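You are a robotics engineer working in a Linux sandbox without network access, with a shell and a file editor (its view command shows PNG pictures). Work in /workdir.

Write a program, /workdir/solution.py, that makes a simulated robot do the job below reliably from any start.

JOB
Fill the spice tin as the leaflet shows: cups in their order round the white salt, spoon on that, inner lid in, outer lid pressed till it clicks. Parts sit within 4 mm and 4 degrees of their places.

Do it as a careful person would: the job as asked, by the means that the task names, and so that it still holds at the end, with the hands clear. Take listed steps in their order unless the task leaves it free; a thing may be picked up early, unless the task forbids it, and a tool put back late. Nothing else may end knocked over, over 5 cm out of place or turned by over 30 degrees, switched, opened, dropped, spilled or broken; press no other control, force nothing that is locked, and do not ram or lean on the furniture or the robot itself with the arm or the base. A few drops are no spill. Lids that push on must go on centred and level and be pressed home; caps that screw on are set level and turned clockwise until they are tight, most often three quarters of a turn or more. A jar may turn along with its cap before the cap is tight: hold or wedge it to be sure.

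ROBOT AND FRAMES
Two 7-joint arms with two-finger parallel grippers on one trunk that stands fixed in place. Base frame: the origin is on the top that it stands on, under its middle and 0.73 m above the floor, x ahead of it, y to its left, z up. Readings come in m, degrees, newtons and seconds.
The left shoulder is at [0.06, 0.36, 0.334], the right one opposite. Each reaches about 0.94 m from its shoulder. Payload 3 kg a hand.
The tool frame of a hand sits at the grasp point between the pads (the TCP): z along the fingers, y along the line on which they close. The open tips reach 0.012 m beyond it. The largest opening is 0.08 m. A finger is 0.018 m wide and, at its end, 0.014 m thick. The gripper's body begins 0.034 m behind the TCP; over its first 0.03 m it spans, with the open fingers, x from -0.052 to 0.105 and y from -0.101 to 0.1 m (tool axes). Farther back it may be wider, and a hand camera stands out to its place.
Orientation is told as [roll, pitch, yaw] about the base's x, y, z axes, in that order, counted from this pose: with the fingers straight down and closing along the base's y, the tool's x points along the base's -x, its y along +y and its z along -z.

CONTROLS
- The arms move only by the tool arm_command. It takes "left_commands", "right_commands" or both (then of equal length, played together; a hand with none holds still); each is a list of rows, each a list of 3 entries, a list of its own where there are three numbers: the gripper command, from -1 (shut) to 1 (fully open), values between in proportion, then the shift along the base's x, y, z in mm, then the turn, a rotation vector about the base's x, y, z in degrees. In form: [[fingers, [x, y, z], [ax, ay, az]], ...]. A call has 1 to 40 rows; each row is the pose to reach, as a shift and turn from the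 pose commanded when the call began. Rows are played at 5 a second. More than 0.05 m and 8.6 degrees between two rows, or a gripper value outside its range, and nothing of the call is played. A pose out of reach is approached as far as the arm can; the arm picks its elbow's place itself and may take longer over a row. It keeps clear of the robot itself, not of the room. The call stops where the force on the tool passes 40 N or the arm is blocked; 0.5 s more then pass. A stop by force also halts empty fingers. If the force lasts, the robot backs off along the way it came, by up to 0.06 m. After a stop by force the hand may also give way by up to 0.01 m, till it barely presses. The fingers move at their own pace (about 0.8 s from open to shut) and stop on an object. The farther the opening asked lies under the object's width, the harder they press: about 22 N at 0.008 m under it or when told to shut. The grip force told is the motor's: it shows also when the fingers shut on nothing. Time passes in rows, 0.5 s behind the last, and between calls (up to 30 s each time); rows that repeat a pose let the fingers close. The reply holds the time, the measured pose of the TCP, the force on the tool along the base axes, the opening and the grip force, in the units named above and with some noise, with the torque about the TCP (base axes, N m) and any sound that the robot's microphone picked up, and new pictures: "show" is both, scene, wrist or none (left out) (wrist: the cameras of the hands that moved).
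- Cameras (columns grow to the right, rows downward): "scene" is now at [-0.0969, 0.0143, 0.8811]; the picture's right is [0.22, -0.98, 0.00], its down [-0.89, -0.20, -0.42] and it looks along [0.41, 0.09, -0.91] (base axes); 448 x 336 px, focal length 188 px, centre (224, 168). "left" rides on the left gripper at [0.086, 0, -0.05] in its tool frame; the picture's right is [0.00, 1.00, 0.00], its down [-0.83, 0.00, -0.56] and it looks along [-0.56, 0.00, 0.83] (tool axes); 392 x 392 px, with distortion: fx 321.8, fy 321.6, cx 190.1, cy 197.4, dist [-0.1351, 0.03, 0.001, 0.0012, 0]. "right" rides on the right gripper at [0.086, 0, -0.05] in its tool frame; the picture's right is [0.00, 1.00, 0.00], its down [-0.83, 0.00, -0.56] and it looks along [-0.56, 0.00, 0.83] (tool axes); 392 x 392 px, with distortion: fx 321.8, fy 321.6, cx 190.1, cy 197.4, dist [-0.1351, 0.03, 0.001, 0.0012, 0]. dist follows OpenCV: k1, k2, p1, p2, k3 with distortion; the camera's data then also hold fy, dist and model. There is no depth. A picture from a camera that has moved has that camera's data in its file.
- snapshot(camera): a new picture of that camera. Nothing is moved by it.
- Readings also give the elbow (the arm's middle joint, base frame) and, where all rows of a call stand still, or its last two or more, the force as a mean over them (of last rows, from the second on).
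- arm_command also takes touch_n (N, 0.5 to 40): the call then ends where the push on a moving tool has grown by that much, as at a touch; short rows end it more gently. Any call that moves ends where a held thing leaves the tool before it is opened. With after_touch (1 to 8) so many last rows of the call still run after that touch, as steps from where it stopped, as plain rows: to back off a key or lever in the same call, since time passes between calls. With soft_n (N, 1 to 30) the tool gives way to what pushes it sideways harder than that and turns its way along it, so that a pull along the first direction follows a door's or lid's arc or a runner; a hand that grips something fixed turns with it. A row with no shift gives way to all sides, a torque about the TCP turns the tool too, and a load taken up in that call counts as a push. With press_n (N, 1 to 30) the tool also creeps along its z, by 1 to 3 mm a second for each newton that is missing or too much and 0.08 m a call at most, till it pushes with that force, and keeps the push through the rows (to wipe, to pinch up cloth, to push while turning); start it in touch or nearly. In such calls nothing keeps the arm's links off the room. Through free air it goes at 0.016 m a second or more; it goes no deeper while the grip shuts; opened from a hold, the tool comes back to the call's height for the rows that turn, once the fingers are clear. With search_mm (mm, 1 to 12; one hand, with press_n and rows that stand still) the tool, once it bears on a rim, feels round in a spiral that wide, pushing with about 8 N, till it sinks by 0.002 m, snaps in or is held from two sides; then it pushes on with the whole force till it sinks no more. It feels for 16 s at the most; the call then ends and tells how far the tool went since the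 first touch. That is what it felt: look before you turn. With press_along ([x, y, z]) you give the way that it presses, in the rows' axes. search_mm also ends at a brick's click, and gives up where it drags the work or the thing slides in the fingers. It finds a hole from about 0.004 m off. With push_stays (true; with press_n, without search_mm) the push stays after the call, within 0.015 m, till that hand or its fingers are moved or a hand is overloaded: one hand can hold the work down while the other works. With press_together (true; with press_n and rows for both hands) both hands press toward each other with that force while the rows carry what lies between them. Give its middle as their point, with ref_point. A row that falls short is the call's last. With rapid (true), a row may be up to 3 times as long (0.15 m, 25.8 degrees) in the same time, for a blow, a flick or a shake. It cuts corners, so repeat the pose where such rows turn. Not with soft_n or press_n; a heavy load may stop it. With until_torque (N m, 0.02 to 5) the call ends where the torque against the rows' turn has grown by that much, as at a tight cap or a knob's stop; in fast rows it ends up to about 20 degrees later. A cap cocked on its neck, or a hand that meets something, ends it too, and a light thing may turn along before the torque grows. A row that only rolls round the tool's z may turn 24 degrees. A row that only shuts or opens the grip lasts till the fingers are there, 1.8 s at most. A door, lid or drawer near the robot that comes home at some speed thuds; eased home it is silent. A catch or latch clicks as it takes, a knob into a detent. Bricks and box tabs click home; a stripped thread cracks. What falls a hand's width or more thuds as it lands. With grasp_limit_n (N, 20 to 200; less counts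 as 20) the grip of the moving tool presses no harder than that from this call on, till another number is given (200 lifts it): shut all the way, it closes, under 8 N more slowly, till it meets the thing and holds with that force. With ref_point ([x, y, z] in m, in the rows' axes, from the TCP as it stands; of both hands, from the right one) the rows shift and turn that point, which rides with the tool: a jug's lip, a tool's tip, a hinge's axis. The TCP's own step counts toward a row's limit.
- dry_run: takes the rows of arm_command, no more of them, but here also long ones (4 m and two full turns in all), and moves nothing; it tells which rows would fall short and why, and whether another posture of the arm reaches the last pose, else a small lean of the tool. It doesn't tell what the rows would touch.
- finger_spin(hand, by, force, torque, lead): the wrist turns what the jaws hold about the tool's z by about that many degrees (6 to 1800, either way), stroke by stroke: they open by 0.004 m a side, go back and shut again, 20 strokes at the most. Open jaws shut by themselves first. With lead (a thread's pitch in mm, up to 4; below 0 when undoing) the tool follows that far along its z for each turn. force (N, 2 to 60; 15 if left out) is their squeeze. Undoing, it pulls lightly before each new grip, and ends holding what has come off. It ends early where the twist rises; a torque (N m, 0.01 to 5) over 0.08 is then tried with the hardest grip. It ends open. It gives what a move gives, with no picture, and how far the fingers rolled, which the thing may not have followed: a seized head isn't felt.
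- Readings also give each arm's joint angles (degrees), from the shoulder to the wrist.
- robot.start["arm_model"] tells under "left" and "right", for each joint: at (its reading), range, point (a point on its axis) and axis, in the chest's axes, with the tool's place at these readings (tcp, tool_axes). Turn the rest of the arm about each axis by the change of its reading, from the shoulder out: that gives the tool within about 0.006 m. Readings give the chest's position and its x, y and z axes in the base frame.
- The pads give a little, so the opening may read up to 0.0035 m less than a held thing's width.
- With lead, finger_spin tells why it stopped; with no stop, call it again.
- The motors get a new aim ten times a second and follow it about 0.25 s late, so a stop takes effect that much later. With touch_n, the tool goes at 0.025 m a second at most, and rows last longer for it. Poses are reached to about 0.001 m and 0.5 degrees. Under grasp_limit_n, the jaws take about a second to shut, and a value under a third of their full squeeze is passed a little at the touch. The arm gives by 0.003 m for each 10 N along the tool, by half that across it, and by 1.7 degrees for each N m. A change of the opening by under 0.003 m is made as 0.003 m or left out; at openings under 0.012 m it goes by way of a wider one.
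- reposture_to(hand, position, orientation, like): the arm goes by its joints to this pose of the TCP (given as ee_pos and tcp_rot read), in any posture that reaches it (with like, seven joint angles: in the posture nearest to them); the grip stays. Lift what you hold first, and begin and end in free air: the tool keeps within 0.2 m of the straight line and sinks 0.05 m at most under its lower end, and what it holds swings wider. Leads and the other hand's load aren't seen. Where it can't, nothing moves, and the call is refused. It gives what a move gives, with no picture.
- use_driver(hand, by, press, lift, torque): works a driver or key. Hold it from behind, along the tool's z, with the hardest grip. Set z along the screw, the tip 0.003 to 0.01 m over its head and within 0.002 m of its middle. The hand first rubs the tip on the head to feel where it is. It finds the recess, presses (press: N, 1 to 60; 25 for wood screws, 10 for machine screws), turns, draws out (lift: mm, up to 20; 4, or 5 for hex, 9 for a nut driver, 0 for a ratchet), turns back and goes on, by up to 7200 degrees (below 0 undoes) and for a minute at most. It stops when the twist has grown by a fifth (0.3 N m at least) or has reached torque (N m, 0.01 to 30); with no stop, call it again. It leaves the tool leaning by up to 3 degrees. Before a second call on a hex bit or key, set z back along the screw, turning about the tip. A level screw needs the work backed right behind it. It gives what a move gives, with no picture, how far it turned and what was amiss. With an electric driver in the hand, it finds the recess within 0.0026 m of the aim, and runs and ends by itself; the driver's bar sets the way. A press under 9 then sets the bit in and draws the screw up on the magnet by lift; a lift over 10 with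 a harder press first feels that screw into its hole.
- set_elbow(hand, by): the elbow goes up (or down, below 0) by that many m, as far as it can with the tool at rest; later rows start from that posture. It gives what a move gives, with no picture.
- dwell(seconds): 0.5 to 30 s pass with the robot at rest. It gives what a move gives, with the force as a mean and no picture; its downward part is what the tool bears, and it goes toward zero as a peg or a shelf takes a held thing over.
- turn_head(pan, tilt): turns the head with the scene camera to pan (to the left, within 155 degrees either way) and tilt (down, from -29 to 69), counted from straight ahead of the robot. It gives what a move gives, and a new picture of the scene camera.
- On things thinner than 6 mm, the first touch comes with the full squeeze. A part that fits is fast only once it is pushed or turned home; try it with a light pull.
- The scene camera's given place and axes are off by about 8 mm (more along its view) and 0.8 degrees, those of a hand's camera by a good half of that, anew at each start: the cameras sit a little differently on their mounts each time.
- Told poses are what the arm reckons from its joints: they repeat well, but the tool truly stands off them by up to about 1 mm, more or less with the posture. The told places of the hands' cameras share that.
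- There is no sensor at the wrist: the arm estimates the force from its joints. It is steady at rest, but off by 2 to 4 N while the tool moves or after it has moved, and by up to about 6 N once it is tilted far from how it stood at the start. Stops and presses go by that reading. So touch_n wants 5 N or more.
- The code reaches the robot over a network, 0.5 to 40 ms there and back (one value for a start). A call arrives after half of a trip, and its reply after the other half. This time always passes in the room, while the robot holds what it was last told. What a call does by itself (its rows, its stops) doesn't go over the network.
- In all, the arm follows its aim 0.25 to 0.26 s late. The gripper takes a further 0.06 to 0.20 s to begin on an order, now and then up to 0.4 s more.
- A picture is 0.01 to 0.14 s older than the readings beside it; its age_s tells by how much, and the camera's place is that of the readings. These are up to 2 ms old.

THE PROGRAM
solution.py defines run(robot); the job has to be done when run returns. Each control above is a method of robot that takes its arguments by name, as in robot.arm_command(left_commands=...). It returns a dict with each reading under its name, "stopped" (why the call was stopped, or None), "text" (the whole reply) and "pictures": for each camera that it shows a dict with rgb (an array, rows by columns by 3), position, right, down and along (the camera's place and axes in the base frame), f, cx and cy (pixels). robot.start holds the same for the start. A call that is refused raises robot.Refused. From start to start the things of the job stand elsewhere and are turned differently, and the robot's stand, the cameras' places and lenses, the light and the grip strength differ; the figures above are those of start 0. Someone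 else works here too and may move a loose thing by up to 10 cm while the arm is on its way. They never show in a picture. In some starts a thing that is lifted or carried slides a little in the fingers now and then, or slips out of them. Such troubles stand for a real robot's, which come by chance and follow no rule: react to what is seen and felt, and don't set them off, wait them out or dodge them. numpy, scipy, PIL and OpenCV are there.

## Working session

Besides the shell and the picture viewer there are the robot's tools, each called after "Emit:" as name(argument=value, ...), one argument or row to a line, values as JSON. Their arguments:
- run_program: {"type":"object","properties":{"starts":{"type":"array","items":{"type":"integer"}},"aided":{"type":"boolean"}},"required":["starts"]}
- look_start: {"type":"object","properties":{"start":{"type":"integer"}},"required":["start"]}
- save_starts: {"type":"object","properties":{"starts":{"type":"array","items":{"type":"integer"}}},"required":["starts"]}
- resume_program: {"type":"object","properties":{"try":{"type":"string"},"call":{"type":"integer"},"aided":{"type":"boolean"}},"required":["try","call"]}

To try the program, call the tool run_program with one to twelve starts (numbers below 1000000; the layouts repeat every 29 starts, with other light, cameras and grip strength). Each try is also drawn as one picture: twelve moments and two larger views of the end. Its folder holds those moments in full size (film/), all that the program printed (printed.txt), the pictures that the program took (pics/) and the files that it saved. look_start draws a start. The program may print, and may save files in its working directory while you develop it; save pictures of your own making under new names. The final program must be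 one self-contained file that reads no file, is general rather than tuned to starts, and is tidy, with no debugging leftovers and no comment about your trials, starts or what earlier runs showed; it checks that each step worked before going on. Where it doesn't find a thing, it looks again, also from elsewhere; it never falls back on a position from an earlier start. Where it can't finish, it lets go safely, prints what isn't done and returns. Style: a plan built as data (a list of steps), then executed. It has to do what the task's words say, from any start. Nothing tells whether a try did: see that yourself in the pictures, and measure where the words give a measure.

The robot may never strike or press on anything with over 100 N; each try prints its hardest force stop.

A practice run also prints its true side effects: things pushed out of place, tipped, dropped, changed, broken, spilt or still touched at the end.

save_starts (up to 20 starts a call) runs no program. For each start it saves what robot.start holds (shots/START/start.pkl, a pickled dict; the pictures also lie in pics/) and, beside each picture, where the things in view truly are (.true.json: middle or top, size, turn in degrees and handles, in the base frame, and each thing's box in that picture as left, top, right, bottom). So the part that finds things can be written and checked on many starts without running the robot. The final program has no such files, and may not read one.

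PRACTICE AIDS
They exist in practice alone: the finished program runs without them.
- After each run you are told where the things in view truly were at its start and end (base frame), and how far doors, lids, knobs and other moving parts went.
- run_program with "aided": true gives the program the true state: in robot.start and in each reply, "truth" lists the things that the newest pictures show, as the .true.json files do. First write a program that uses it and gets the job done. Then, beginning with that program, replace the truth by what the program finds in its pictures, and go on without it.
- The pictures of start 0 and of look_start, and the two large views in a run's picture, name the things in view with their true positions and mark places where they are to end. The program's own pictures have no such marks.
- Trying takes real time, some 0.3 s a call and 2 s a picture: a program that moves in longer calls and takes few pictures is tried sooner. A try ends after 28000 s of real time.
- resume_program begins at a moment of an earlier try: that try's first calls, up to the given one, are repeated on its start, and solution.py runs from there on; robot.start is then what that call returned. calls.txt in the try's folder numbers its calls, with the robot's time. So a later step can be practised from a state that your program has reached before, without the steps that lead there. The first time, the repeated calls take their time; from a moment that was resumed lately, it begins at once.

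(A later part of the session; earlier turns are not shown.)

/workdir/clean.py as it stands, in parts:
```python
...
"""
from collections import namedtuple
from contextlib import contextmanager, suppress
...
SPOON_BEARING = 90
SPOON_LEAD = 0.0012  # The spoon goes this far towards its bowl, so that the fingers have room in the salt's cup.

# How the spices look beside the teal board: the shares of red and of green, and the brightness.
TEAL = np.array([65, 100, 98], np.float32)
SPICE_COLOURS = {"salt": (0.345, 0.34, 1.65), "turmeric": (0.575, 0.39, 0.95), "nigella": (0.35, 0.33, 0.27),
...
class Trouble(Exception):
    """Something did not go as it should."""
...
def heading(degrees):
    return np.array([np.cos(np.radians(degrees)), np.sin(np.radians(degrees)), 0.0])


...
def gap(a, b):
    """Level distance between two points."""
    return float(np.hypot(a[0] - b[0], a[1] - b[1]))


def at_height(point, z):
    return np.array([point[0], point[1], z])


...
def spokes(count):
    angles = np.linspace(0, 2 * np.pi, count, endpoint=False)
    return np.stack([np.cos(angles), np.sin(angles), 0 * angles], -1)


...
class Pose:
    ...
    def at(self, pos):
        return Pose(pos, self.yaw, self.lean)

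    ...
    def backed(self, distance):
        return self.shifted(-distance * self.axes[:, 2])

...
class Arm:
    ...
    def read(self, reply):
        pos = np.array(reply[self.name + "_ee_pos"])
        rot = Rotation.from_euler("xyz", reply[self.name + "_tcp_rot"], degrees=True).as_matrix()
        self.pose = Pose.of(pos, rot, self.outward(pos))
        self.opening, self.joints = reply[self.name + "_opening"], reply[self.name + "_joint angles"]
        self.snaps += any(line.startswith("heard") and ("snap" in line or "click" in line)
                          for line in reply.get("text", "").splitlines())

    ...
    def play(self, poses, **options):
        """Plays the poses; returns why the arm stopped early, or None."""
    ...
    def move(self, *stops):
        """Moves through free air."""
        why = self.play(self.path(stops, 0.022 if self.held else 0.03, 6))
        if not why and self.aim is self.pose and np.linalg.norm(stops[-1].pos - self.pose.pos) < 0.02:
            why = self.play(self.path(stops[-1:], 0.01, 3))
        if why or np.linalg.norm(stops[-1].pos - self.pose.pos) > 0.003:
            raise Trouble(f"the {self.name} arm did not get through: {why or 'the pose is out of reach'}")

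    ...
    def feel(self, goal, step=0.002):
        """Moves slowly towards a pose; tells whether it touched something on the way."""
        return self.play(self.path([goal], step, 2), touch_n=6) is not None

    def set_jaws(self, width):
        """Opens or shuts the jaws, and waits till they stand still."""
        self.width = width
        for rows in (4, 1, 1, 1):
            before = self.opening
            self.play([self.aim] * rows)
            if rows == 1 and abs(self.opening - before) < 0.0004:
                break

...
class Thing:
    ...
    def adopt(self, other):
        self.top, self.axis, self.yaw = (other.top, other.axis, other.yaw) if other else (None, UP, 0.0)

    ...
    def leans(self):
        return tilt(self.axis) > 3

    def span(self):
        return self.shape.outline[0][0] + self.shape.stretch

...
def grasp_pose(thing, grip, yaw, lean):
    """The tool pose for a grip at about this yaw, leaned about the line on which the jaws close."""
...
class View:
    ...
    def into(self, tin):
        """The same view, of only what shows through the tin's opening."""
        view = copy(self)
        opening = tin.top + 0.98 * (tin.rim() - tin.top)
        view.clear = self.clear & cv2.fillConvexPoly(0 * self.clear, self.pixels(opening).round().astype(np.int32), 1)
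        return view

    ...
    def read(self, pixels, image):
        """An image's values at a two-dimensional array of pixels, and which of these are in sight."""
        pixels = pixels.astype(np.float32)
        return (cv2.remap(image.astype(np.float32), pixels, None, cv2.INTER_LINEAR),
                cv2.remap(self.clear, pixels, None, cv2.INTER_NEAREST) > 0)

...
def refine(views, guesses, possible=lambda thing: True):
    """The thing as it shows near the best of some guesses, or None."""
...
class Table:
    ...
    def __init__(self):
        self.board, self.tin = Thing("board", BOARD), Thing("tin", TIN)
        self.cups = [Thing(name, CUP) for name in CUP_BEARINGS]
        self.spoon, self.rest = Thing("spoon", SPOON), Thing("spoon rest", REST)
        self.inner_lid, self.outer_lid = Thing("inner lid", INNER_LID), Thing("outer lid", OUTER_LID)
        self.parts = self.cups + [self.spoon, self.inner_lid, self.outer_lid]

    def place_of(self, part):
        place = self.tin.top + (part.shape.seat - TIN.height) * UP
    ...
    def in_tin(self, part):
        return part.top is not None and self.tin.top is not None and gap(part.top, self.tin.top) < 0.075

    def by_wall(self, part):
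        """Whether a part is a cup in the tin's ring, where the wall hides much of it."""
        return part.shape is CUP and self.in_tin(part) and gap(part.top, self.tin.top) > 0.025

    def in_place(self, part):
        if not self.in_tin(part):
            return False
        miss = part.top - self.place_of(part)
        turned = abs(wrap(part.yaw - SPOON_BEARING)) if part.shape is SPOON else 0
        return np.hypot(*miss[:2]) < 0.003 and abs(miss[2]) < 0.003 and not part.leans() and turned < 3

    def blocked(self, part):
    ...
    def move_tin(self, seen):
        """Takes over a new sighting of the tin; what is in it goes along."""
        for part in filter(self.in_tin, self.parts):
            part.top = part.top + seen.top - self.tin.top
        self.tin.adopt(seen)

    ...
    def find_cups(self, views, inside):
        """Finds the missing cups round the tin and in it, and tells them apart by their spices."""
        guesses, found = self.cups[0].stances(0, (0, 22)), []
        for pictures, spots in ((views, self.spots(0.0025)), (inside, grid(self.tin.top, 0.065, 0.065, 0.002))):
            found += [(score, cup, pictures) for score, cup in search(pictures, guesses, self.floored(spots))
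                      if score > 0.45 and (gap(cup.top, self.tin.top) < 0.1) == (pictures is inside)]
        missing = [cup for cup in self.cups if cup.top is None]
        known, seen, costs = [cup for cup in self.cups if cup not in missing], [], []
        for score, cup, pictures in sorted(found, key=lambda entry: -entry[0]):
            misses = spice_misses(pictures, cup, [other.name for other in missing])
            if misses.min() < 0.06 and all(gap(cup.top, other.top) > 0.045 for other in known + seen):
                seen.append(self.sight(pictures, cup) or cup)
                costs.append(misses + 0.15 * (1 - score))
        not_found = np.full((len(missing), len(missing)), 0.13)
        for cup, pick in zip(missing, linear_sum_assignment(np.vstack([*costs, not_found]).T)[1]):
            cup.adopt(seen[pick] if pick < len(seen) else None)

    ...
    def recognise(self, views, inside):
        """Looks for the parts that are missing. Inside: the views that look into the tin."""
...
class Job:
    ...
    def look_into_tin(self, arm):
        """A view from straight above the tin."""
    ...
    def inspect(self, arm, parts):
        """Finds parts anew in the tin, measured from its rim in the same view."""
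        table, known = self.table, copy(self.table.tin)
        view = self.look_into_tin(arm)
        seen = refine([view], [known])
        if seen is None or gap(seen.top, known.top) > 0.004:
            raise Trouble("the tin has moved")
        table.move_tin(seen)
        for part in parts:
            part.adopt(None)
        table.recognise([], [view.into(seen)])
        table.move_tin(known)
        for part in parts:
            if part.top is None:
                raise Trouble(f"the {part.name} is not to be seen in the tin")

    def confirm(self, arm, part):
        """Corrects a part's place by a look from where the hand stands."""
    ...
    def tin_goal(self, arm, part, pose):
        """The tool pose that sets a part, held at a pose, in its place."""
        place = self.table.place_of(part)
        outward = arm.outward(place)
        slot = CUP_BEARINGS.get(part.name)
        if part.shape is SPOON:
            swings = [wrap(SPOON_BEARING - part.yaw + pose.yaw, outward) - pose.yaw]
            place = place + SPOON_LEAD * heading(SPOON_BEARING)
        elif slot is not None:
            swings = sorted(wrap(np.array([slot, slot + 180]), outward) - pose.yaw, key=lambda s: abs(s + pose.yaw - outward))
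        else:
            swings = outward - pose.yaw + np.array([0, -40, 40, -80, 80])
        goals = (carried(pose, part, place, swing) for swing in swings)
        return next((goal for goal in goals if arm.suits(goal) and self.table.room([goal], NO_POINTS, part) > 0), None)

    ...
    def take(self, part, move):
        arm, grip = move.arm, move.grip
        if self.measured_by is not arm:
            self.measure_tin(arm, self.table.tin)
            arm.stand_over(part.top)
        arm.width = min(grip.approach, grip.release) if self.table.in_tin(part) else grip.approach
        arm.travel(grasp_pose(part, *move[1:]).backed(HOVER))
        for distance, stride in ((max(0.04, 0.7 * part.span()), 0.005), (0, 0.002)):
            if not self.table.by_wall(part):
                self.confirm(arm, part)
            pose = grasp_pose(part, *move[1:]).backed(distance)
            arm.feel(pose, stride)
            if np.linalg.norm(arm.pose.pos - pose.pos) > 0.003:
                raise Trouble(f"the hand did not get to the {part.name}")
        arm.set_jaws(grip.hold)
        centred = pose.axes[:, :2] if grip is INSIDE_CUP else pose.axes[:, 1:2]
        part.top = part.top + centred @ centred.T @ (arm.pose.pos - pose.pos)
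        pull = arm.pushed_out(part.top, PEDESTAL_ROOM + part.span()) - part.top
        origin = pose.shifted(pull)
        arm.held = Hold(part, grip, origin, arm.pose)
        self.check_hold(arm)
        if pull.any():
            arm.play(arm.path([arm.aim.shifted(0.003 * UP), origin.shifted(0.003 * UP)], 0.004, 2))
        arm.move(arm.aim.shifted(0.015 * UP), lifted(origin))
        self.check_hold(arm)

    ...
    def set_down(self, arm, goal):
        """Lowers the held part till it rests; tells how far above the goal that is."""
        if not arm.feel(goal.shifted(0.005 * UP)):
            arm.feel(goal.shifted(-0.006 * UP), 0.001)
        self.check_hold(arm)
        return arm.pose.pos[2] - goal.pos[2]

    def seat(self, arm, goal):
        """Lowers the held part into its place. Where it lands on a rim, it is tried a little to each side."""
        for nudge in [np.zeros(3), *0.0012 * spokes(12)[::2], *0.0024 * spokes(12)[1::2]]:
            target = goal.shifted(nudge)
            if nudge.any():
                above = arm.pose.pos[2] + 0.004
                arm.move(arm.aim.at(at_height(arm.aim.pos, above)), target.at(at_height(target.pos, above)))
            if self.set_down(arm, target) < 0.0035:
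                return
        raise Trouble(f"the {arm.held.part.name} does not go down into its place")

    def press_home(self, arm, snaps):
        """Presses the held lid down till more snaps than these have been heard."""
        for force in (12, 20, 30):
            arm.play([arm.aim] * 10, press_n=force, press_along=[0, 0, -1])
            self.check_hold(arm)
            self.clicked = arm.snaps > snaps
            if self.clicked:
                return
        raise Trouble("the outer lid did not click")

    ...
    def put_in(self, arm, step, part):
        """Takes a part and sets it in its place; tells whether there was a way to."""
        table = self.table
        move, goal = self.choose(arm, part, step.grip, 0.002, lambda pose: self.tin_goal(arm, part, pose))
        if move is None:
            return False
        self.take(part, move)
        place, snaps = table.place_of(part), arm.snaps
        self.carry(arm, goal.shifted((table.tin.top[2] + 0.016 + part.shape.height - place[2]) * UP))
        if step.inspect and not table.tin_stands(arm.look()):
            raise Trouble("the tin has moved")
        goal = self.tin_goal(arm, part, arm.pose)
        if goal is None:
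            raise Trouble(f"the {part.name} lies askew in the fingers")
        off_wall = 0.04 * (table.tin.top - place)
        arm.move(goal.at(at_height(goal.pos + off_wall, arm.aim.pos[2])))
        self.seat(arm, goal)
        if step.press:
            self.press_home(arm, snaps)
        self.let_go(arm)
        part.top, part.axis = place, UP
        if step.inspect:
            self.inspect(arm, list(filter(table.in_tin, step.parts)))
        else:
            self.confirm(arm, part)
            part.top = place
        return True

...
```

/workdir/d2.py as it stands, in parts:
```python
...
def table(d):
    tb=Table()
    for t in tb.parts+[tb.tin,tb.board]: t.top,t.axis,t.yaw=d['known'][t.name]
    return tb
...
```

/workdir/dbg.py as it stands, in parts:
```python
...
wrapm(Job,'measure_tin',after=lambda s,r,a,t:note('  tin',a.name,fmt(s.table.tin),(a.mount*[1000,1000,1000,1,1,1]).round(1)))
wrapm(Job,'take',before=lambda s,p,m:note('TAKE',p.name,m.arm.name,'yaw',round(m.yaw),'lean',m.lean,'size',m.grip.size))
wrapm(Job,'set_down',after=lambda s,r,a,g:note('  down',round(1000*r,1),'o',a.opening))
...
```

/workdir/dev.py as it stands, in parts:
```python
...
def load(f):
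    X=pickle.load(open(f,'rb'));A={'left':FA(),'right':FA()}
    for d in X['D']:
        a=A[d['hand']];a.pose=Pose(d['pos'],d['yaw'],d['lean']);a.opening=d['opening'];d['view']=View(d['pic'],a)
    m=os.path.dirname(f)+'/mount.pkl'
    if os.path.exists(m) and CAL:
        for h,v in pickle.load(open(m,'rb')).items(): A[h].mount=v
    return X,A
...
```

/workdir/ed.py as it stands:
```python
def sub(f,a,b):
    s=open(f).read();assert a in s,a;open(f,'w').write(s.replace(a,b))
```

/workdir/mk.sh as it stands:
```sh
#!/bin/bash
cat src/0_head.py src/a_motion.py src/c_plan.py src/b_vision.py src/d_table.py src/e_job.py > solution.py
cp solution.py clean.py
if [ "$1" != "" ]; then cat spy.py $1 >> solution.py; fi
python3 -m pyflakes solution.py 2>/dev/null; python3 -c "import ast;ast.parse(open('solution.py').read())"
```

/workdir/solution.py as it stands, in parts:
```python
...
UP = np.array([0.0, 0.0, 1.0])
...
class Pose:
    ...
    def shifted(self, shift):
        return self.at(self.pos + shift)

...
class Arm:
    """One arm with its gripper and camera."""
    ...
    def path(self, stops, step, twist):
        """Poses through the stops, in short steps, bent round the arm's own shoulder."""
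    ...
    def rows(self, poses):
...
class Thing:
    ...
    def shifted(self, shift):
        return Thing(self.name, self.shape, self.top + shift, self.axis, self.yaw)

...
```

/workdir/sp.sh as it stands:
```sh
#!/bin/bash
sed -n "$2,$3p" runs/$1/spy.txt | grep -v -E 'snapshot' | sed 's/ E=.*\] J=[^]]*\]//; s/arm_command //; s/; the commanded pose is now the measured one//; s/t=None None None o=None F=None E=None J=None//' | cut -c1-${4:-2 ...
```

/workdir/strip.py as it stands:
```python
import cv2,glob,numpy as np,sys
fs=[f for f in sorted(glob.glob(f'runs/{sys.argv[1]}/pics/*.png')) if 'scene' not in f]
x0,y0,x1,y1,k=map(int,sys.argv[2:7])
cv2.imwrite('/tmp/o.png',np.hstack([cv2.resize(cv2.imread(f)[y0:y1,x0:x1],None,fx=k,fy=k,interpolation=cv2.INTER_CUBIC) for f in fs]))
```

```bash
cd /workdir && grep -E '^1[3-8][0-9] ' runs/039_start63/log.txt | grep -v -E '^[0-9]+     (board|nig|chil|fenn|rock|cumin|inner|outer|spoon)' | cut -c1-150; ./sp.sh 039_start63 137 179 150 | grep -v dry_run; sed -n 94p runs/039_start63/spy.txt | cut -c150-700;  sed -n 112p runs/039_start70/spy.txt | cut -c1-600; ./sp.sh 039_start59 279 284 200
```

```text
133   tin left [333.2, 96.7, 82.0] t0@0 [ 1.  -1.8 -2.3  0.3  0.2  0.3]
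136     tin [333.2, 96.7, 82.0] t0@0
136     salt [333.1, 97.0, 54.0] t0@0
136     turmeric [142.6, 158.4, 45.4] t22@-179
139 TAKE turmeric left yaw -38 lean 31 size (0.048, 0.058)
141   sight turmeric [139.5, 156.3, 46.2] t28@-178 [-3.1 -2.1  0.8]
143   sight turmeric [139.1, 156.4, 45.8] t25@-178 [-0.3  0.1 -0.4]
150   down 2.0 o 0.0523
155   sight turmeric [409.0, 270.4, 50.0] t0@0 [0.7 0.2 0. ]
158 TAKE turmeric left yaw 16 lean 0 size (0.017, 0.021)
160   sight turmeric [408.6, 270.4, 50.0] t0@0 [-0.4  0.   0. ]
162   sight turmeric [408.2, 270.2, 50.0] t0@0 [-0.5 -0.3  0. ]
170   down 14.1 o 0.019
173   down -0.0 o 0.019
180   inspect salt[-0.   0.1] turm[-0.1  0.6]
182 TAKE nigella left yaw 9 lean 11 size (0.048, 0.058)
184   sight nigella [340.6, 400.5, 50.0] t0@0 [-0.7 -1.7  0. ]
186   sight nigella [340.6, 399.8, 50.0] t0@0 [-0.  -0.6  0. ]
137 left {} t=222.8 [0.1849, 0.0552, 0.2] [0.3, 0.1, -67.7] o=0.0796 F=[1.8, 0.1, -0.6] 
138 reposture_to left {'hand': 'left', 'position': [0.18505735392325742, 0.054613919391022114, 0.2], 'orientation': [0, 0, np.float64(-67.730618538937
140 left {} t=228.0 [0.1466, 0.1306, 0.1259] [14.2, 12.9, -32.2] o=0.0715 F=[0.6, -0.3, 0.6] 
142 left {'touch_n': 6} t=230.4 [0.1383, 0.1433, 0.0835] [17.6, 9.3, -31.4] o=0.0715 F=[2.1, 2.1, 1.5] 
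144 left {'touch_n': 6} t=238.4 [0.1392, 0.1565, 0.0454] [15.5, 11.3, -32.0] o=0.0715 F=[2.2, 1.3, 2.1] 
145 left {} t=239.9 [0.1391, 0.1565, 0.0453] [15.5, 11.3, -32.0] o=0.0523 F=[2.2, 0.9, 1.9] 
146 left {} t=240.6 [0.1391, 0.1565, 0.0453] [15.5, 11.3, -32.0] o=0.0523 F=[2.2, 0.9, 1.9] 
147 left {} t=242.0 [0.1396, 0.1466, 0.1036] [15.5, 11.3, -32.0] o=0.0523 F=[0.9, 1.6, 0.6] 
148 left {} t=248.6 [0.408, 0.2698, 0.0799] [-0.1, 31.4, 22.7] o=0.0523 F=[2.3, 0.6, 0.7] 
149 left {'touch_n': 6} t=251.8 [0.4078, 0.2706, 0.0552] [-0.5, 31.5, 22.4] o=0.0523 F=[1.9, 0.3, 0.3] 
150 left {'touch_n': 6} t=253.7 [0.4078, 0.2702, 0.0516] [-0.5, 31.5, 22.5] o=0.0523 F=[1.3, 0.2, 2.8] stopped in row 7 (left hand): the force on the 
151 left {} t=255.2 [0.4078, 0.2702, 0.0515] [-0.5, 31.5, 22.4] o=0.0681 F=[1.3, 0.2, 2.1] 
152 left {} t=256.0 [0.4079, 0.2702, 0.0516] [-0.5, 31.5, 22.5] o=0.0681 F=[1.3, 0.2, 2.1] 
153 left {} t=257.3 [0.408, 0.2704, 0.0634] [-0.5, 31.5, 22.4] o=0.0681 F=[-0.8, -0.4, -0.4] 
154 left {} t=258.4 [0.4425, 0.2855, 0.1256] [-0.5, 31.5, 22.5] o=0.0681 F=[1.3, 1.4, 0.3] 
156 left {} t=262.0 [0.4095, 0.2709, 0.2] [0.1, 0.1, -14.5] o=0.0681 F=[3.5, 1.0, 0.4] 
157 reposture_to left {'hand': 'left', 'position': [0.40897576754845805, 0.2704439276568176, 0.2], 'orientation': [0, 0, np.float64(-14.39296443406033
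159 left {} t=266.4 [0.4087, 0.2703, 0.1352] [-0.2, 0.2, 15.7] o=0.0 F=[-0.7, 2.0, 1.2] 
161 left {'touch_n': 6} t=269.0 [0.4087, 0.2705, 0.0903] [-0.2, 0.1, 15.6] o=0.0 F=[1.2, 1.5, 0.3] 
163 left {'touch_n': 6} t=273.8 [0.4076, 0.2701, 0.0502] [-0.3, 0.1, 15.6] o=0.0 F=[2.1, 0.4, 1.9] 
164 left {} t=275.5 [0.4076, 0.2701, 0.0502] [-0.2, 0.1, 15.6] o=0.019 F=[1.9, 0.4, 1.8] 
165 left {} t=276.2 [0.4076, 0.2701, 0.0502] [-0.2, 0.1, 15.6] o=0.019 F=[1.9, 0.4, 1.8] 
166 left {} t=277.6 [0.408, 0.2701, 0.1099] [-0.3, 0.1, 15.6] o=0.019 F=[1.7, 0.6, -1.0] 
167 left {} t=280.1 [0.389, 0.0963, 0.136] [-0.2, -0.2, -0.2] o=0.019 F=[0.8, 3.1, 0.2] 
169 left {} t=280.9 [0.3874, 0.0964, 0.1356] [-0.3, -0.2, -0.1] o=0.019 F=[2.5, 1.4, -1.4] 
170 left {'touch_n': 6} t=288.5 [0.389, 0.0965, 0.0683] [-0.3, -0.2, -0.1] o=0.019 F=[0.7, -0.1, 0.0] stopped in row 36 (left hand): the force on the 
171 left {} t=289.4 [0.3905, 0.0967, 0.0728] [-0.3, 0.3, -0.1] o=0.019 F=[-1.4, -1.6, -0.7] 
172 left {'touch_n': 6} t=291.4 [0.3914, 0.0968, 0.0601] [-0.3, 0.3, -0.1] o=0.019 F=[0.1, -0.6, -0.4] 
173 left {'touch_n': 6} t=293.5 [0.3911, 0.0966, 0.0542] [-0.3, 0.3, -0.1] o=0.019 F=[0.6, 0.6, 1.3] stopped in row 8 (left hand): the force on the to
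174 left {} t=295.4 [0.3911, 0.0966, 0.0541] [-0.3, 0.3, 0.2] o=0.0122 F=[0.5, 0.5, 1.8] 
175 left {} t=296.2 [0.3911, 0.0966, 0.0541] [-0.3, 0.3, 0.2] o=0.0122 F=[0.6, 0.5, 1.7] 
176 left {} t=297.5 [0.3909, 0.0971, 0.0663] [-0.3, 0.3, 0.2] o=0.0122 F=[1.9, -0.6, -0.2] 
177 left {} t=298.6 [0.3907, 0.0976, 0.1387] [-0.3, 0.3, 0.2] o=0.0122 F=[0.4, -0.8, 1.4] 
179 left {} t=302.4 [0.358, 0.0728, 0.1922] [0.4, 34.0, -43.5] o=0.0801 F=[1.8, 3.1, 0.1] 
 -4.1, -87.7, 173.8, -25.8, 26.0, 56.9] left hand out of reach, approached as far as the arm can: row 18 (row 18: the arm would meet the robot's body; short by 0.004 m and 0.0 degrees)
112 arm_command left {'touch_n': 6} t=152.3 [0.2067, -0.086, 0.054] [0.0, 0.1, -56.6] o=0.0 F=[-2.5, 3.7, 0.7] E=[0.1331, 0.1879, 0.6019] J=[64.4, 20.4, 6.2, 142.0, -6.9, 17.9, 20.1] stopped in row 21 (left hand): the force on the tool changed by as much as was asked; the commanded pose now lies on the row's line, as far along as the tool got
279 left {} t=478.1 [0.3431, -0.1229, 0.1351] [0.0, -0.1, -91.9] o=0.0116 F=[0.4, 1.7, 2.0] 
281 left {'touch_n': 6} t=480.7 [0.3431, -0.1241, 0.0901] [0.0, -0.1, -90.8] o=0.0116 F=[-1.1, 0.6, 1.8] 
283 left {'touch_n': 6} t=484.4 [0.3434, -0.1244, 0.0658] [0.0, -0.1, -90.8] o=0.0116 F=[-0.4, 1.4, 1.0] stopped in row 15 (left hand): the force on the tool changed by as much as was asked; the comma
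284 left {} t=485.3 [0.3427, -0.1231, 0.1084] [0.0, -0.1, -90.8] o=0.0116 F=[-0.1, 0.2, 0.3] 
```

```bash
cd /workdir && ./sp.sh 039_start58 314 318 250; sed -n 615p runs/039_start63/spy.txt | cut -c100-900; sed -n 206p runs/039_start55/spy.txt | cut -c100-900; ./mk.sh && cat >> solution.py <<'E'

import pickle
def run(robot):
    robot.start.update({k:v for k,v in pickle.load(open('/workdir/shots/0/start.pkl','rb')).items() if k in('arm_model',)})
    a=Arm(robot,'left'); a.width=0.046
    for k in range(3):
        r=robot.dwell(seconds=1); print(r['left_ee_pos'],r['left_force'],r['stopped'])
    r=robot.arm_command(**a.rows(a.path([a.aim.shifted(0.012*UP)],0.004,2)));print(r['text'])
E
```

```text
314 dry_run left {}  every row is in reach
315 left {} t=551.6 [0.3715, 0.0563, 0.1918] [0.0, 34.0, -44.7] o=0.0797 F=[-1.1, 0.2, 0.2] 
317 dry_run left {}  every row is in reach
318 left {} t=555.7 [0.4297, 0.4319, 0.3301] [0.0, 40.0, -0.2] o=0.0797 F=[1.5, -1.4, -0.7] 
1.3] E=[0.129, 0.2911, 0.6461] J=[51.7, 2.8, -7.6, 159.7, 0.9, 17.2, -0.7] stopped in row 2 (left hand): the force on the tool passed its limit at 40 N (the readings are from after the stop); the commanded pose is now the measured one
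.0] E=[0.161, 0.2992, 0.638] J=[33.4, 6.7, -3.3, 171.1, 16.8, 2.4, -12.2] stopped in row 1 (left hand): the force on the tool passed its limit at 40 N (the readings are from after the stop); the commanded pose is now the measured one
```

Emit:
resume_program(
  try="runs/039_start63",
  call=614,
)

```text
start 63: the program ran to its end; ended at 1039 s after 4 calls; force stops 0; side effects: none; picture: runs/041_start63/film.png
truly, at the start (base frame, m): spice tin middle [0.333, 0.096, 0.047], turned -18.0 degrees; salt cup middle [0.433, 0.484, 0.027], turned -75.0 degrees; turmeric cup middle [0.149, 0.156, 0.028], turned -40.0 degrees; nigella cup middle [0.341, 0.4, 0.031], turned -90.0 degrees; chilli cup middle [0.492, 0.071, 0.031], turned 110.0 degrees; fennel cup middle [0.28, 0.301, 0.031], turned 141.0 degrees; rock salt cup middle [0.482, 0.371, 0.031], turned -29.0 degrees; cumin cup middle [0.516, 0.451, 0.031], turned -170.0 degrees; inner lid middle [0.443, -0.112, 0.023], turned -90.0 degrees; glass-topped lid middle [0.222, -0.132, 0.031], turned 86.0 degrees; spice tin leaflet middle [0.646, 0.08, 0.133], turned -90.0 degrees; teal styling board middle [0.351, 0.08, 0.006], turned -90.0 degrees; red towel middle [0.271, 0.578, 0.025], its own corners [[0.364, 0.506, 0.001], [0.257, 0.598, 0.001], [0.221, 0.512, 0.001], [0.352, 0.622, 0.001]], 21% lying open
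truly, at the end (base frame, m): spice tin middle [0.335, 0.096, 0.047], turned -18.0 degrees; salt cup middle [0.335, 0.098, 0.035], turned -114.0 degrees; turmeric cup middle [0.392, 0.097, 0.035], turned 7.0 degrees; nigella cup middle [0.361, 0.048, 0.035], turned -145.0 degrees; chilli cup middle [0.305, 0.048, 0.035], turned 23.0 degrees; fennel cup middle [0.278, 0.098, 0.035], turned -175.0 degrees; rock salt cup middle [0.306, 0.146, 0.035], turned -91.0 degrees; cumin cup middle [0.362, 0.146, 0.035], turned 58.0 degrees; spice spoon middle [0.336, 0.098, 0.041], turned -89.0 degrees; inner lid middle [0.336, 0.096, 0.065], turned -83.0 degrees; glass-topped lid middle [0.335, 0.096, 0.091], turned 115.0 degrees; teal styling board middle [0.351, 0.08, 0.006], turned -90.0 degrees; spice tin leaflet middle [0.646, 0.08, 0.133], turned -90.0 degrees; spoon rest middle [0.251, 0.405, 0.016], turned -90.0 degrees
[0.3348, 0.0964, 0.0991] [1.9, 0.5, 1.2] None
[0.3348, 0.0964, 0.0991] [1.9, 0.6, 1.2] None
[0.3348, 0.0964, 0.0991] [1.8, 0.5, 1.1] None
time: 1038.6
left_ee_pos: [0.335, 0.0963, 0.1006]
left_tcp_rot: [0.6, 0.1, -43.9]
left_force: [0.4, 0.2, -0.8]
left_ft_torque: [0.05, -0.05, -0.1]
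left_opening: 0.0458
left_grip_force: 0.0
left_joint angles: [51.8, 2.2, -7.9, 159.5, -0.9, 18.4, 0.9]
left_elbow: [0.1269, 0.2929, 0.6469]
right_ee_pos: [0.6195, -0.3596, 0.2895]
right_tcp_rot: [-0.1, 0.0, 0.0]
right_force: [0.3, 2.2, -4.1]
right_ft_torque: [-0.16, -0.05, -0.08]
right_opening: 0.0796
right_grip_force: 0.1
right_joint angles: [18.5, 4.7, -18.8, 119.5, 1.7, 56.1, -1.2]
right_elbow: [0.1669, -0.3518, 0.6432]
left joints allow a turn about the tool's z of: [210.0, -120.0]
chest position: [-0.0, -0.0, 0.3341]
chest axes: [[1.0, 0.0, 0.0], [0.0, 1.0, 0.0], [0.0, 0.0, 1.0]]
head pan, tilt: [5.5, 64.8]
```

```bash
cd /workdir && ./mk.sh && cat >> solution.py <<'E'

def run(robot):
    def go(f,z,n=2,**k):
        r=robot.arm_command(left_commands=[[f,[0,0,z],[0,0,0]]]*n,**k)
        print(f,z,r['time'],r['left_ee_pos'],r['left_force'],r['left_opening'],r['stopped'],[l for l in r['text'].split('\n') if not l.startswith(('time','left','right','chest','head'))])
    print(robot.start['left_ee_pos'],robot.start['left_force'],[l for l in robot.start['text'].split('\n') if not l.startswith(('time','left','right','chest','head'))])
    go(-1,0)
    for k in range(4): go(-1,1)
    go(0.15,0,4)
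    for k in range(5): go(0.15,2)
E
```

```text
(no output)
```

Emit:
resume_program(
  try="runs/039_start63",
  call=612,
)

```text
start 63: the program ran to its end; ended at 1041 s after 11 calls; force stops 0; side effects: none; picture: runs/042_start63/film.png
truly, at the start (base frame, m): spice tin middle [0.333, 0.096, 0.047], turned -18.0 degrees; salt cup middle [0.433, 0.484, 0.027], turned -75.0 degrees; turmeric cup middle [0.149, 0.156, 0.028], turned -40.0 degrees; nigella cup middle [0.341, 0.4, 0.031], turned -90.0 degrees; chilli cup middle [0.492, 0.071, 0.031], turned 110.0 degrees; fennel cup middle [0.28, 0.301, 0.031], turned 141.0 degrees; rock salt cup middle [0.482, 0.371, 0.031], turned -29.0 degrees; cumin cup middle [0.516, 0.451, 0.031], turned -170.0 degrees; inner lid middle [0.443, -0.112, 0.023], turned -90.0 degrees; glass-topped lid middle [0.222, -0.132, 0.031], turned 86.0 degrees; spice tin leaflet middle [0.646, 0.08, 0.133], turned -90.0 degrees; teal styling board middle [0.351, 0.08, 0.006], turned -90.0 degrees; red towel middle [0.271, 0.578, 0.025], its own corners [[0.364, 0.506, 0.001], [0.257, 0.598, 0.001], [0.221, 0.512, 0.001], [0.352, 0.622, 0.001]], 21% lying open
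truly, at the end (base frame, m): spice tin middle [0.336, 0.096, 0.047], turned -18.0 degrees; salt cup middle [0.336, 0.097, 0.035], turned -114.0 degrees; turmeric cup middle [0.393, 0.097, 0.035], turned 7.0 degrees; nigella cup middle [0.362, 0.047, 0.035], turned -145.0 degrees; chilli cup middle [0.306, 0.047, 0.035], turned 23.0 degrees; fennel cup middle [0.279, 0.097, 0.035], turned -175.0 degrees; rock salt cup middle [0.307, 0.146, 0.035], turned -91.0 degrees; cumin cup middle [0.363, 0.146, 0.035], turned 58.0 degrees; spice spoon middle [0.336, 0.098, 0.041], turned -89.0 degrees; inner lid middle [0.337, 0.096, 0.065], turned -83.0 degrees; glass-topped lid middle [0.336, 0.096, 0.091], turned 115.0 degrees; teal styling board middle [0.351, 0.08, 0.006], turned -90.0 degrees; spice tin leaflet middle [0.646, 0.08, 0.133], turned -90.0 degrees; spoon rest middle [0.251, 0.405, 0.016], turned -90.0 degrees
[0.3354, 0.0958, 0.0991] [-4.8, 5.2, 29.2] ['heard: snap']
-1 0 1030.3 [0.3355, 0.0957, 0.0991] [-4.5, 5.2, 29.3] 0.0317 None []
-1 1 1031.2 [0.3356, 0.0957, 0.0991] [-3.9, 4.4, 26.2] 0.0317 None []
-1 1 1032.1 [0.3356, 0.0957, 0.0991] [-3.4, 4.2, 23.7] 0.0317 None []
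-1 1 1033.1 [0.3357, 0.0956, 0.0991] [-2.6, 3.5, 21.0] 0.0317 None []
-1 1 1034.0 [0.3357, 0.0956, 0.0991] [-2.2, 2.4, 18.0] 0.0317 None []
0.15 0 1036.1 [0.3353, 0.096, 0.0991] [1.6, 0.6, 1.4] 0.0458 None []
0.15 2 1037.1 [0.3356, 0.0959, 0.0979] [-1.0, -0.6, 7.4] 0.046 None []
0.15 2 1038.0 [0.3356, 0.0962, 0.098] [0.1, -1.8, 3.6] 0.046 None []
0.15 2 1038.9 [0.3353, 0.0963, 0.0987] [-0.2, -0.5, 0.0] 0.0458 None []
0.15 2 1039.9 [0.3354, 0.0963, 0.1007] [-0.1, -0.3, -0.3] 0.0458 None []
0.15 2 1040.8 [0.3355, 0.0965, 0.1028] [0.2, 0.7, -1.1] 0.0458 None []
```

```bash
cd /workdir && sed -n 203,207p runs/039_start55/spy.txt | grep -v snapshot | cut -c1-260; ./mk.sh && cat >> solution.py <<'E'

def run(robot):
    def go(f,z,n=2,**k):
        r=robot.arm_command(left_commands=[[f,[0,0,z],[0,0,0]]]*n,**k)
        print(f,z,r['time'],r['left_ee_pos'],r['left_force'],r['left_opening'],r['left_joint angles'],r['stopped'])
    robot.snapshot(camera='left')
    go(-1,0)
    go(-0.45,0,4)
    robot.snapshot(camera='left')
    go(-0.45,0,4)
    robot.snapshot(camera='left')
E
```

```text
203 arm_command left {'touch_n': 6} t=352.4 [0.3324, 0.2305, 0.0909] [-0.3, 0.2, -25.5] o=0.0 F=[1.7, -2.7, 2.2] E=[0.1109, 0.3451, 0.6559] J=[36.6, -5.4, -12.8, 173.2, -4.5, 12.3, 2.7] 
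205 arm_command left {'touch_n': 6} t=357.2 [0.3317, 0.2312, 0.0503] [-0.3, 0.2, -25.5] o=0.0 F=[2.1, -2.0, 1.5] E=[0.1621, 0.299, 0.638] J=[33.7, 6.7, -3.7, 171.1, 16.5, 2.5, -11.9] 
206 arm_command left {} t=358.1 [0.332, 0.2309, 0.0506] [-0.3, 0.1, -25.5] o=0.0052 F=[3.1, -1.8, 0.0] E=[0.161, 0.2992, 0.638] J=[33.4, 6.7, -3.3, 171.1, 16.8, 2.4, -12.2] stopped in row 1 (left hand): the force on the tool passed its limit at 40 N (the readi
207 arm_command left {} t=359.2 [0.332, 0.2309, 0.0504] [-0.3, 0.0, -25.5] o=0.0182 F=[2.6, -2.2, 0.9] E=[0.162, 0.2979, 0.6379] J=[33.3, 6.8, -3.2, 171.1, 16.8, 2.3, -12.2] 
```

Emit:
resume_program(
  try="runs/039_start55",
  call=205,
)

```text
start 55: the program ran to its end; ended at 361 s after 6 calls; force stops 0; side effects: db cumin is still touched; picture: runs/043_start55/film.png
truly, at the start (base frame, m): spice tin middle [0.34, -0.003, 0.047], turned -89.0 degrees; salt cup middle [0.422, 0.353, 0.031], turned 99.0 degrees; turmeric cup middle [0.504, 0.297, 0.031], turned 133.0 degrees; nigella cup middle [0.172, 0.241, 0.031], turned 22.0 degrees; chilli cup middle [0.477, 0.083, 0.031], turned 160.0 degrees; fennel cup middle [0.201, 0.016, 0.031], turned 134.0 degrees; rock salt cup middle [0.423, 0.233, 0.031], turned -89.0 degrees; cumin cup middle [0.333, 0.232, 0.031], turned -89.0 degrees; spice spoon middle [0.242, 0.321, 0.025], turned -89.0 degrees; inner lid middle [0.439, -0.194, 0.023], turned -89.0 degrees; glass-topped lid middle [0.222, -0.312, 0.031], turned -9.0 degrees; spice tin leaflet middle [0.65, 0.024, 0.133], turned -90.0 degrees; red towel middle [0.271, 0.478, 0.025], its own corners [[0.364, 0.406, 0.001], [0.257, 0.498, 0.001], [0.221, 0.412, 0.001], [0.351, 0.523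, 0.001]], 21% lying open; teal styling board middle [0.345, -0.003, 0.006], turned -89.0 degrees
truly, at the end (base frame, m): spice tin middle [0.34, -0.003, 0.047], turned -89.0 degrees; salt cup middle [0.341, -0.004, 0.035], turned 48.0 degrees; turmeric cup middle [0.397, -0.004, 0.035], turned 142.0 degrees; nigella cup middle [0.368, -0.052, 0.035], turned 24.0 degrees; chilli cup middle [0.313, -0.053, 0.035], turned 44.0 degrees; fennel cup middle [0.285, -0.004, 0.035], turned 171.0 degrees; rock salt cup middle [0.312, 0.045, 0.035], turned -129.0 degrees; cumin cup middle [0.332, 0.231, 0.031], turned -89.0 degrees; spice spoon middle [0.242, 0.321, 0.025], turned -89.0 degrees; inner lid middle [0.439, -0.194, 0.023], turned -89.0 degrees; glass-topped lid middle [0.222, -0.312, 0.031], turned -9.0 degrees; teal styling board middle [0.345, -0.003, 0.006], turned -89.0 degrees; red towel middle [0.271, 0.478, 0.025], its own corners [[0.364, 0.406, 0.001], [0.257, 0.498, 0.001], [0.221, 0.412, 0.001], [0.351, 0.523, 0.001]], 21% lying open; spice tin leaflet middle [0.65, 0.024, 0.133], turned -90.0 degrees
-1 0 358.2 [0.332, 0.2313, 0.0503] [2.0, -2.2, 1.3] 0.0 [33.7, 6.7, -3.7, 171.1, 16.5, 2.4, -12.0] None
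-0.45 0 360.0 [0.3319, 0.2313, 0.0505] [2.1, -1.6, 1.9] 0.0189 [33.7, 6.7, -3.7, 171.1, 16.5, 2.4, -12.0] None
-0.45 0 361.4 [0.3319, 0.2313, 0.0505] [2.3, -1.7, 2.1] 0.0189 [33.7, 6.7, -3.7, 171.1, 16.5, 2.4, -12.0] None
```

```bash
cd /workdir && python3 strip.py 043_start55 70 150 320 392 2
```

```text
(no output)
```

View /tmp/o.png

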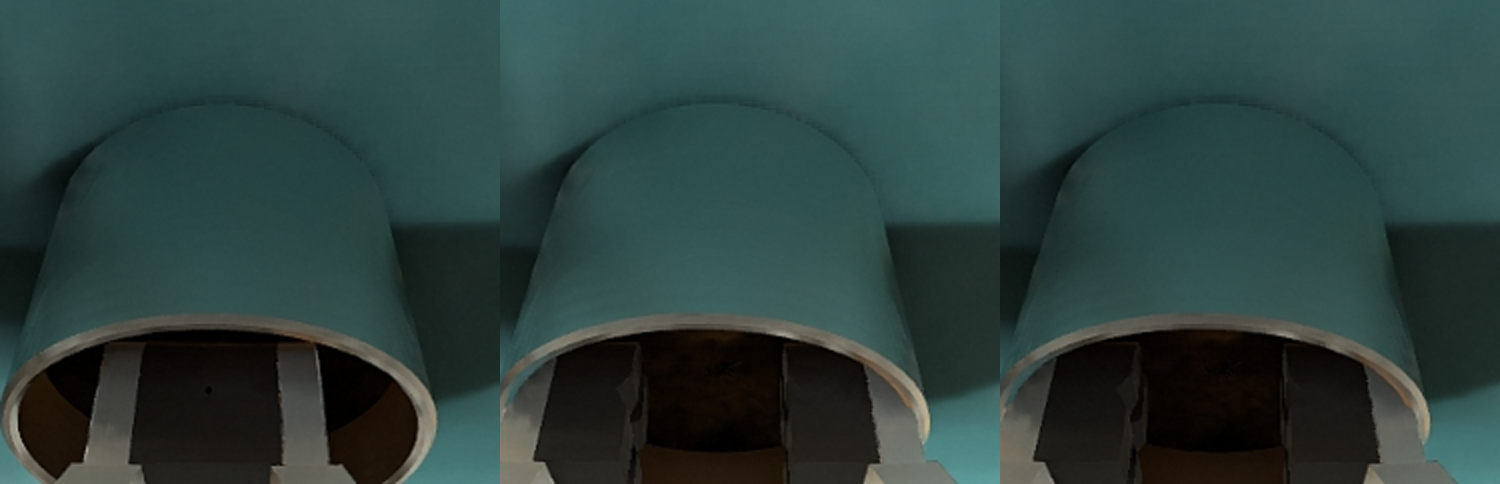

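```bash
cd /workdir && grep -E 'turm|TROUBLE|SURVEY' runs/039_start64/log.txt | grep -v inspect | cut -c1-130; grep -E 'outer|TROUBLE|SURVEY' runs/039_start62/log.txt | cut -c1-130; ./sp.sh 039_start62 330 337 150; grep -E 'turm|TROUBLE|SURVEY' runs/029_start24/log.txt | grep -v inspect | cut -c1-130
```

```text
0 SURVEY
44     turmeric [195.6, 143.9, 50.0] t0@0
224 TAKE turmeric left yaw -58 lean 11 size (0.048, 0.058)
226   sight turmeric [194.6, 142.9, 50.0] t0@0 [-1.  -0.9  0. ]
228   sight turmeric [194.2, 142.7, 50.0] t0@0 [-0.3 -0.2  0. ]
232 TROUBLE the left arm did not get through: stopped in row 4 (left hand): the held thing left the tool; the commanded pose is no
236 SURVEY
276     turmeric [198.5, 141.1, 50.0] t0@0
280 TAKE turmeric left yaw -58 lean 11 size (0.048, 0.058)
282   sight turmeric [197.4, 139.8, 50.0] t0@0 [-1.1 -1.3  0. ]
284   sight turmeric [197.3, 140.0, 50.0] t0@0 [-0.1  0.2  0. ]
296   sight turmeric [396.9, 269.4, 50.0] t0@0 [0.3 0.5 0. ]
298 TAKE turmeric left yaw 15 lean 0 size (0.017, 0.021)
300   sight turmeric [396.6, 269.0, 50.0] t0@0 [-0.3 -0.4  0. ]
302   sight turmeric None 
302 TROUBLE the turmeric is not where it was
303 SURVEY
344     turmeric [433.7, 210.4, 50.0] t0@0
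346 TAKE turmeric left yaw -97 lean 0 size (0.017, 0.021)
348   sight turmeric [432.7, 209.6, 50.0] t0@0 [-1.  -0.7  0. ]
350   sight turmeric [432.6, 209.9, 50.0] t0@0 [-0.   0.3  0. ]
0 SURVEY
46     outer lid [226.8, -497.7, 46.3] t6@-116
304 TAKE outer lid right yaw -25 lean 20 size (0.025, 0.035)
306   sight outer lid [225.9, -496.5, 46.3] t6@-116 [-0.9  1.2  0. ]
308   sight outer lid [225.9, -496.3, 46.3] t6@-116 [0.  0.3 0. ]
320   sight outer lid [415.3, -393.6, 49.0] t0@0 [-0.3  1.4  0. ]
323 TAKE outer lid right yaw -5 lean 0 size (0.025, 0.035)
325   sight outer lid [415.7, -394.1, 49.0] t0@0 [ 0.4 -0.5  0. ]
327   sight outer lid [414.8, -394.0, 49.0] t0@0 [-0.9  0.1  0. ]
332 TROUBLE the right arm did not get through: stopped in row 10 (right hand): the held thing left the tool; the commanded pose is
336 SURVEY
378     outer lid [379.3, -279.5, 49.0] t0@0
380 TAKE outer lid left yaw -108 lean 0 size (0.025, 0.035)
382   sight outer lid [377.9, -280.7, 49.0] t0@0 [-1.4 -1.2  0. ]
384   sight outer lid [377.7, -280.0, 49.0] t0@0 [-0.2  0.7  0. ]
399   sight outer lid [308.2, -102.8, 110.0] t0@0 [ 0.  -0.1  0. ]
330 right {} t=577.5 [0.4152, -0.3943, 0.04] [-0.1, 0.1, -5.3] o=0.0316 F=[0.0, 1.0, -0.9] 
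331 right {} t=578.8 [0.4144, -0.3944, 0.099] [0.0, 0.1, -5.3] o=0.0316 F=[0.9, 0.5, -6.5] 
332 right {} t=581.2 [0.3703, -0.2481, 0.1397] [0.1, -0.2, 19.6] o=0.0 F=[0.7, -1.5, -1.1] stopped in row 10 (right hand): the held thing left the too
333 right {} t=582.9 [0.3704, -0.248, 0.1397] [0.1, -0.2, 19.7] o=0.0462 F=[1.7, -0.7, -0.8] 
334 right {} t=583.6 [0.3704, -0.248, 0.1397] [0.1, -0.2, 19.7] o=0.0462 F=[1.6, -0.8, -0.8] 
335 right {} t=585.0 [0.3699, -0.248, 0.1517] [0.1, -0.2, 19.7] o=0.0462 F=[-0.2, 3.0, -3.4] 
336 right {} t=586.1 [0.3695, -0.2483, 0.2247] [0.1, -0.3, 19.7] o=0.0462 F=[1.4, 0.4, -3.2] 
337 right {} t=589.8 [0.62, -0.5471, 0.2894] [0.0, 0.0, 0.2] o=0.0462 F=[0.0, 2.4, -0.8] 
0 SURVEY
45     turmeric [173.4, 6.6, 50.0] t0@0
71 TAKE turmeric left yaw -72 lean 0 size (0.017, 0.021)
73   sight turmeric [173.8, 5.3, 50.0] t0@0 [ 0.4 -1.3  0. ]
75   sight turmeric None 
75 TROUBLE the turmeric is not where it was
76 SURVEY
116     turmeric [197.8, -54.3, 50.0] t0@0
118 TAKE turmeric left yaw -57 lean 0 size (0.017, 0.021)
120   sight turmeric [198.4, -55.9, 50.0] t0@0 [ 0.7 -1.6  0. ]
122   sight turmeric [198.4, -56.5, 50.0] t0@0 [-0.1 -0.6  0. ]
```

```bash
cd /workdir && cp -r src src_v3 && python3 - <<'E'
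from ed import sub
M='src/a_motion.py';J='src/e_job.py';T='src/d_table.py';H='src/0_head.py';C='src/c_plan.py'
sub(M,'''        self.opening, self.joints = reply[self.name + "_opening"], reply[self.name + "_joint angles"]
''','''        self.opening, self.joints = reply[self.name + "_opening"], reply[self.name + "_joint angles"]
        self.push = reply[self.name + "_force"][2]
''')
sub(M,'''    def set_jaws(self, width):''','''    def approach(self, goal, step=0.002):
        """Feels its way to a pose and tells whether it got there. A touch counts only if it is felt twice."""
        for _ in range(2):
            self.feel(goal, step)
            if np.linalg.norm(self.pose.pos - goal.pos) < 0.003:
                return True
        return False

    def nudges(self, goal):
        """Yields a pose to go down to, then, each time after lifting the hand a little, poses close round it."""
        yield goal
        for nudge in [*0.0012 * spokes(12)[::2], *0.0024 * spokes(12)[1::2]]:
            above, target = self.pose.pos[2] + 0.004, goal.shifted(nudge)
            self.move(self.aim.at(at_height(self.aim.pos, above)), target.at(at_height(target.pos, above)))
            yield target

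    def press(self, force):
        """Pushes down, then takes the push back, so that the hand doesn't dip when it lets go."""
        self.play([self.aim] * 10, press_n=force, press_along=[0, 0, -1])
        for _ in range(4):
            if self.push > 6:
                self.play([self.aim.shifted(0.0002 * self.push * UP)] * 2)
                self.aim = self.pose

    def set_jaws(self, width):''')
sub(J,'''        for distance, stride in ((max(0.04, 0.7 * part.span()), 0.005), (0, 0.002)):
            if not self.table.by_wall(part):
                self.confirm(arm, part)
            pose = grasp_pose(part, *move[1:]).backed(distance)
            arm.feel(pose, stride)
            if np.linalg.norm(arm.pose.pos - pose.pos) > 0.003:
                raise Trouble(f"the hand did not get to the {part.name}")
''','''        for distance, stride in ((max(0.04, 0.7 * part.span()), 0.005), (0, 0.002)):
            if not self.table.by_wall(part):
                self.confirm(arm, part)
            pose = grasp_pose(part, *move[1:]).backed(distance)
            targets = arm.nudges(pose) if self.table.in_tin(part) and not distance else [pose]
            if not any(arm.approach(target, stride) for target in targets):
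                raise Trouble(f"the hand did not get to the {part.name}")
''')
sub(J,'''        if not arm.feel(goal.shifted(0.005 * UP)):
            arm.feel(goal.shifted(-0.006 * UP), 0.001)
''','''        if arm.approach(goal.shifted(0.005 * UP)):
            arm.feel(goal.shifted(-0.006 * UP), 0.001)
''')
s=open(J).read()
a=s.index('    def seat(self');b=s.index('    def press_home')
s=s[:a]+s[b:]
open(J,'w').write(s)
sub(J,'''        self.seat(arm, goal)
''','''        if not any(self.set_down(arm, target) < 0.0035 for target in arm.nudges(goal)):
            raise Trouble(f"the {part.name} does not go down into its place")
''')
sub(J,'''            arm.play([arm.aim] * 10, press_n=force, press_along=[0, 0, -1])
''','''            arm.press(force)
''')
sub(J,'''        table, known = self.table, copy(self.table.tin)
        view = self.look_into_tin(arm)
        seen = refine([view], [known])
        if seen is None or gap(seen.top, known.top) > 0.004:
            raise Trouble("the tin has moved")
        table.move_tin(seen)
        for part in parts:
            part.adopt(None)
        table.recognise([], [view.into(seen)])
        table.move_tin(known)
''','''        table, known = self.table, copy(self.table.tin)
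        view = self.look_into_tin(arm)
        for part in parts:
            part.adopt(None)
        seen = refine([view], [known])
        if seen is None or gap(seen.top, known.top) > 0.004:
            raise Trouble("the tin has moved")
        table.move_tin(seen)
        table.recognise([], [view.into(seen)])
        if gap(seen.top, known.top) < 0.0012:
            table.move_tin(known)
''')
sub(J,'''            place = place + SPOON_LEAD * heading(SPOON_BEARING)
''','''            place = at_height((place + self.table.salt.top) / 2, place[2]) + SPOON_LEAD * heading(SPOON_BEARING)
''')
sub(J,'step.grip, 0.002, lambda','step.grip, 0.0015, lambda')
sub(T,'''        self.spoon, self.rest =''','''        self.salt = self.cups[0]
        self.spoon, self.rest =''')
sub(T,'''        self.parts = self.cups + [self.spoon, self.inner_lid, self.outer_lid]
''','''        self.parts = self.cups + [self.spoon, self.inner_lid, self.outer_lid]
        self.corrections = Counter()
''')
sub(T,'self.cups[0].stances','self.salt.stances')
sub(T,'''        return np.hypot(*miss[:2]) < 0.003 and abs(miss[2]) < 0.003 and not part.leans() and turned < 3
''','''        share = TOLERANCE_SHARES[min(self.corrections[part], len(TOLERANCE_SHARES) - 1)]
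        return max(np.hypot(*miss[:2]) / TOLERANCE, abs(miss[2]) / TOLERANCE, turned / TURN_TOLERANCE) < share and not part.leans()
''')
sub(H,'from collections import namedtuple','from collections import Counter, namedtuple')
sub(H,'''
# How the spices look''','''
# How far a part may sit from its place, and the share of that which passes after no, one, two or more corrections.
TOLERANCE, TURN_TOLERANCE = 0.004, 4
TOLERANCE_SHARES = (0.75, 0.8, 0.88, 0.95)

# How the spices look''')
sub(J,'''        arm, grip = move.arm, move.grip
        if self.measured_by''','''        arm, grip = move.arm, move.grip
        self.table.corrections[part] += self.table.in_tin(part)
        if self.measured_by''')
E
sed -i "s/wrapm(Job,'take'/wrapm(Job,'take'/" dbg.py; ./mk.sh dbg.py; awk 'length>125{print FILENAME": "FNR": "length}' clean.py
```

```text
clean.py: 248: 126
clean.py: 617: 129
clean.py: 669: 131
clean.py: 696: 127
clean.py: 992: 126
```

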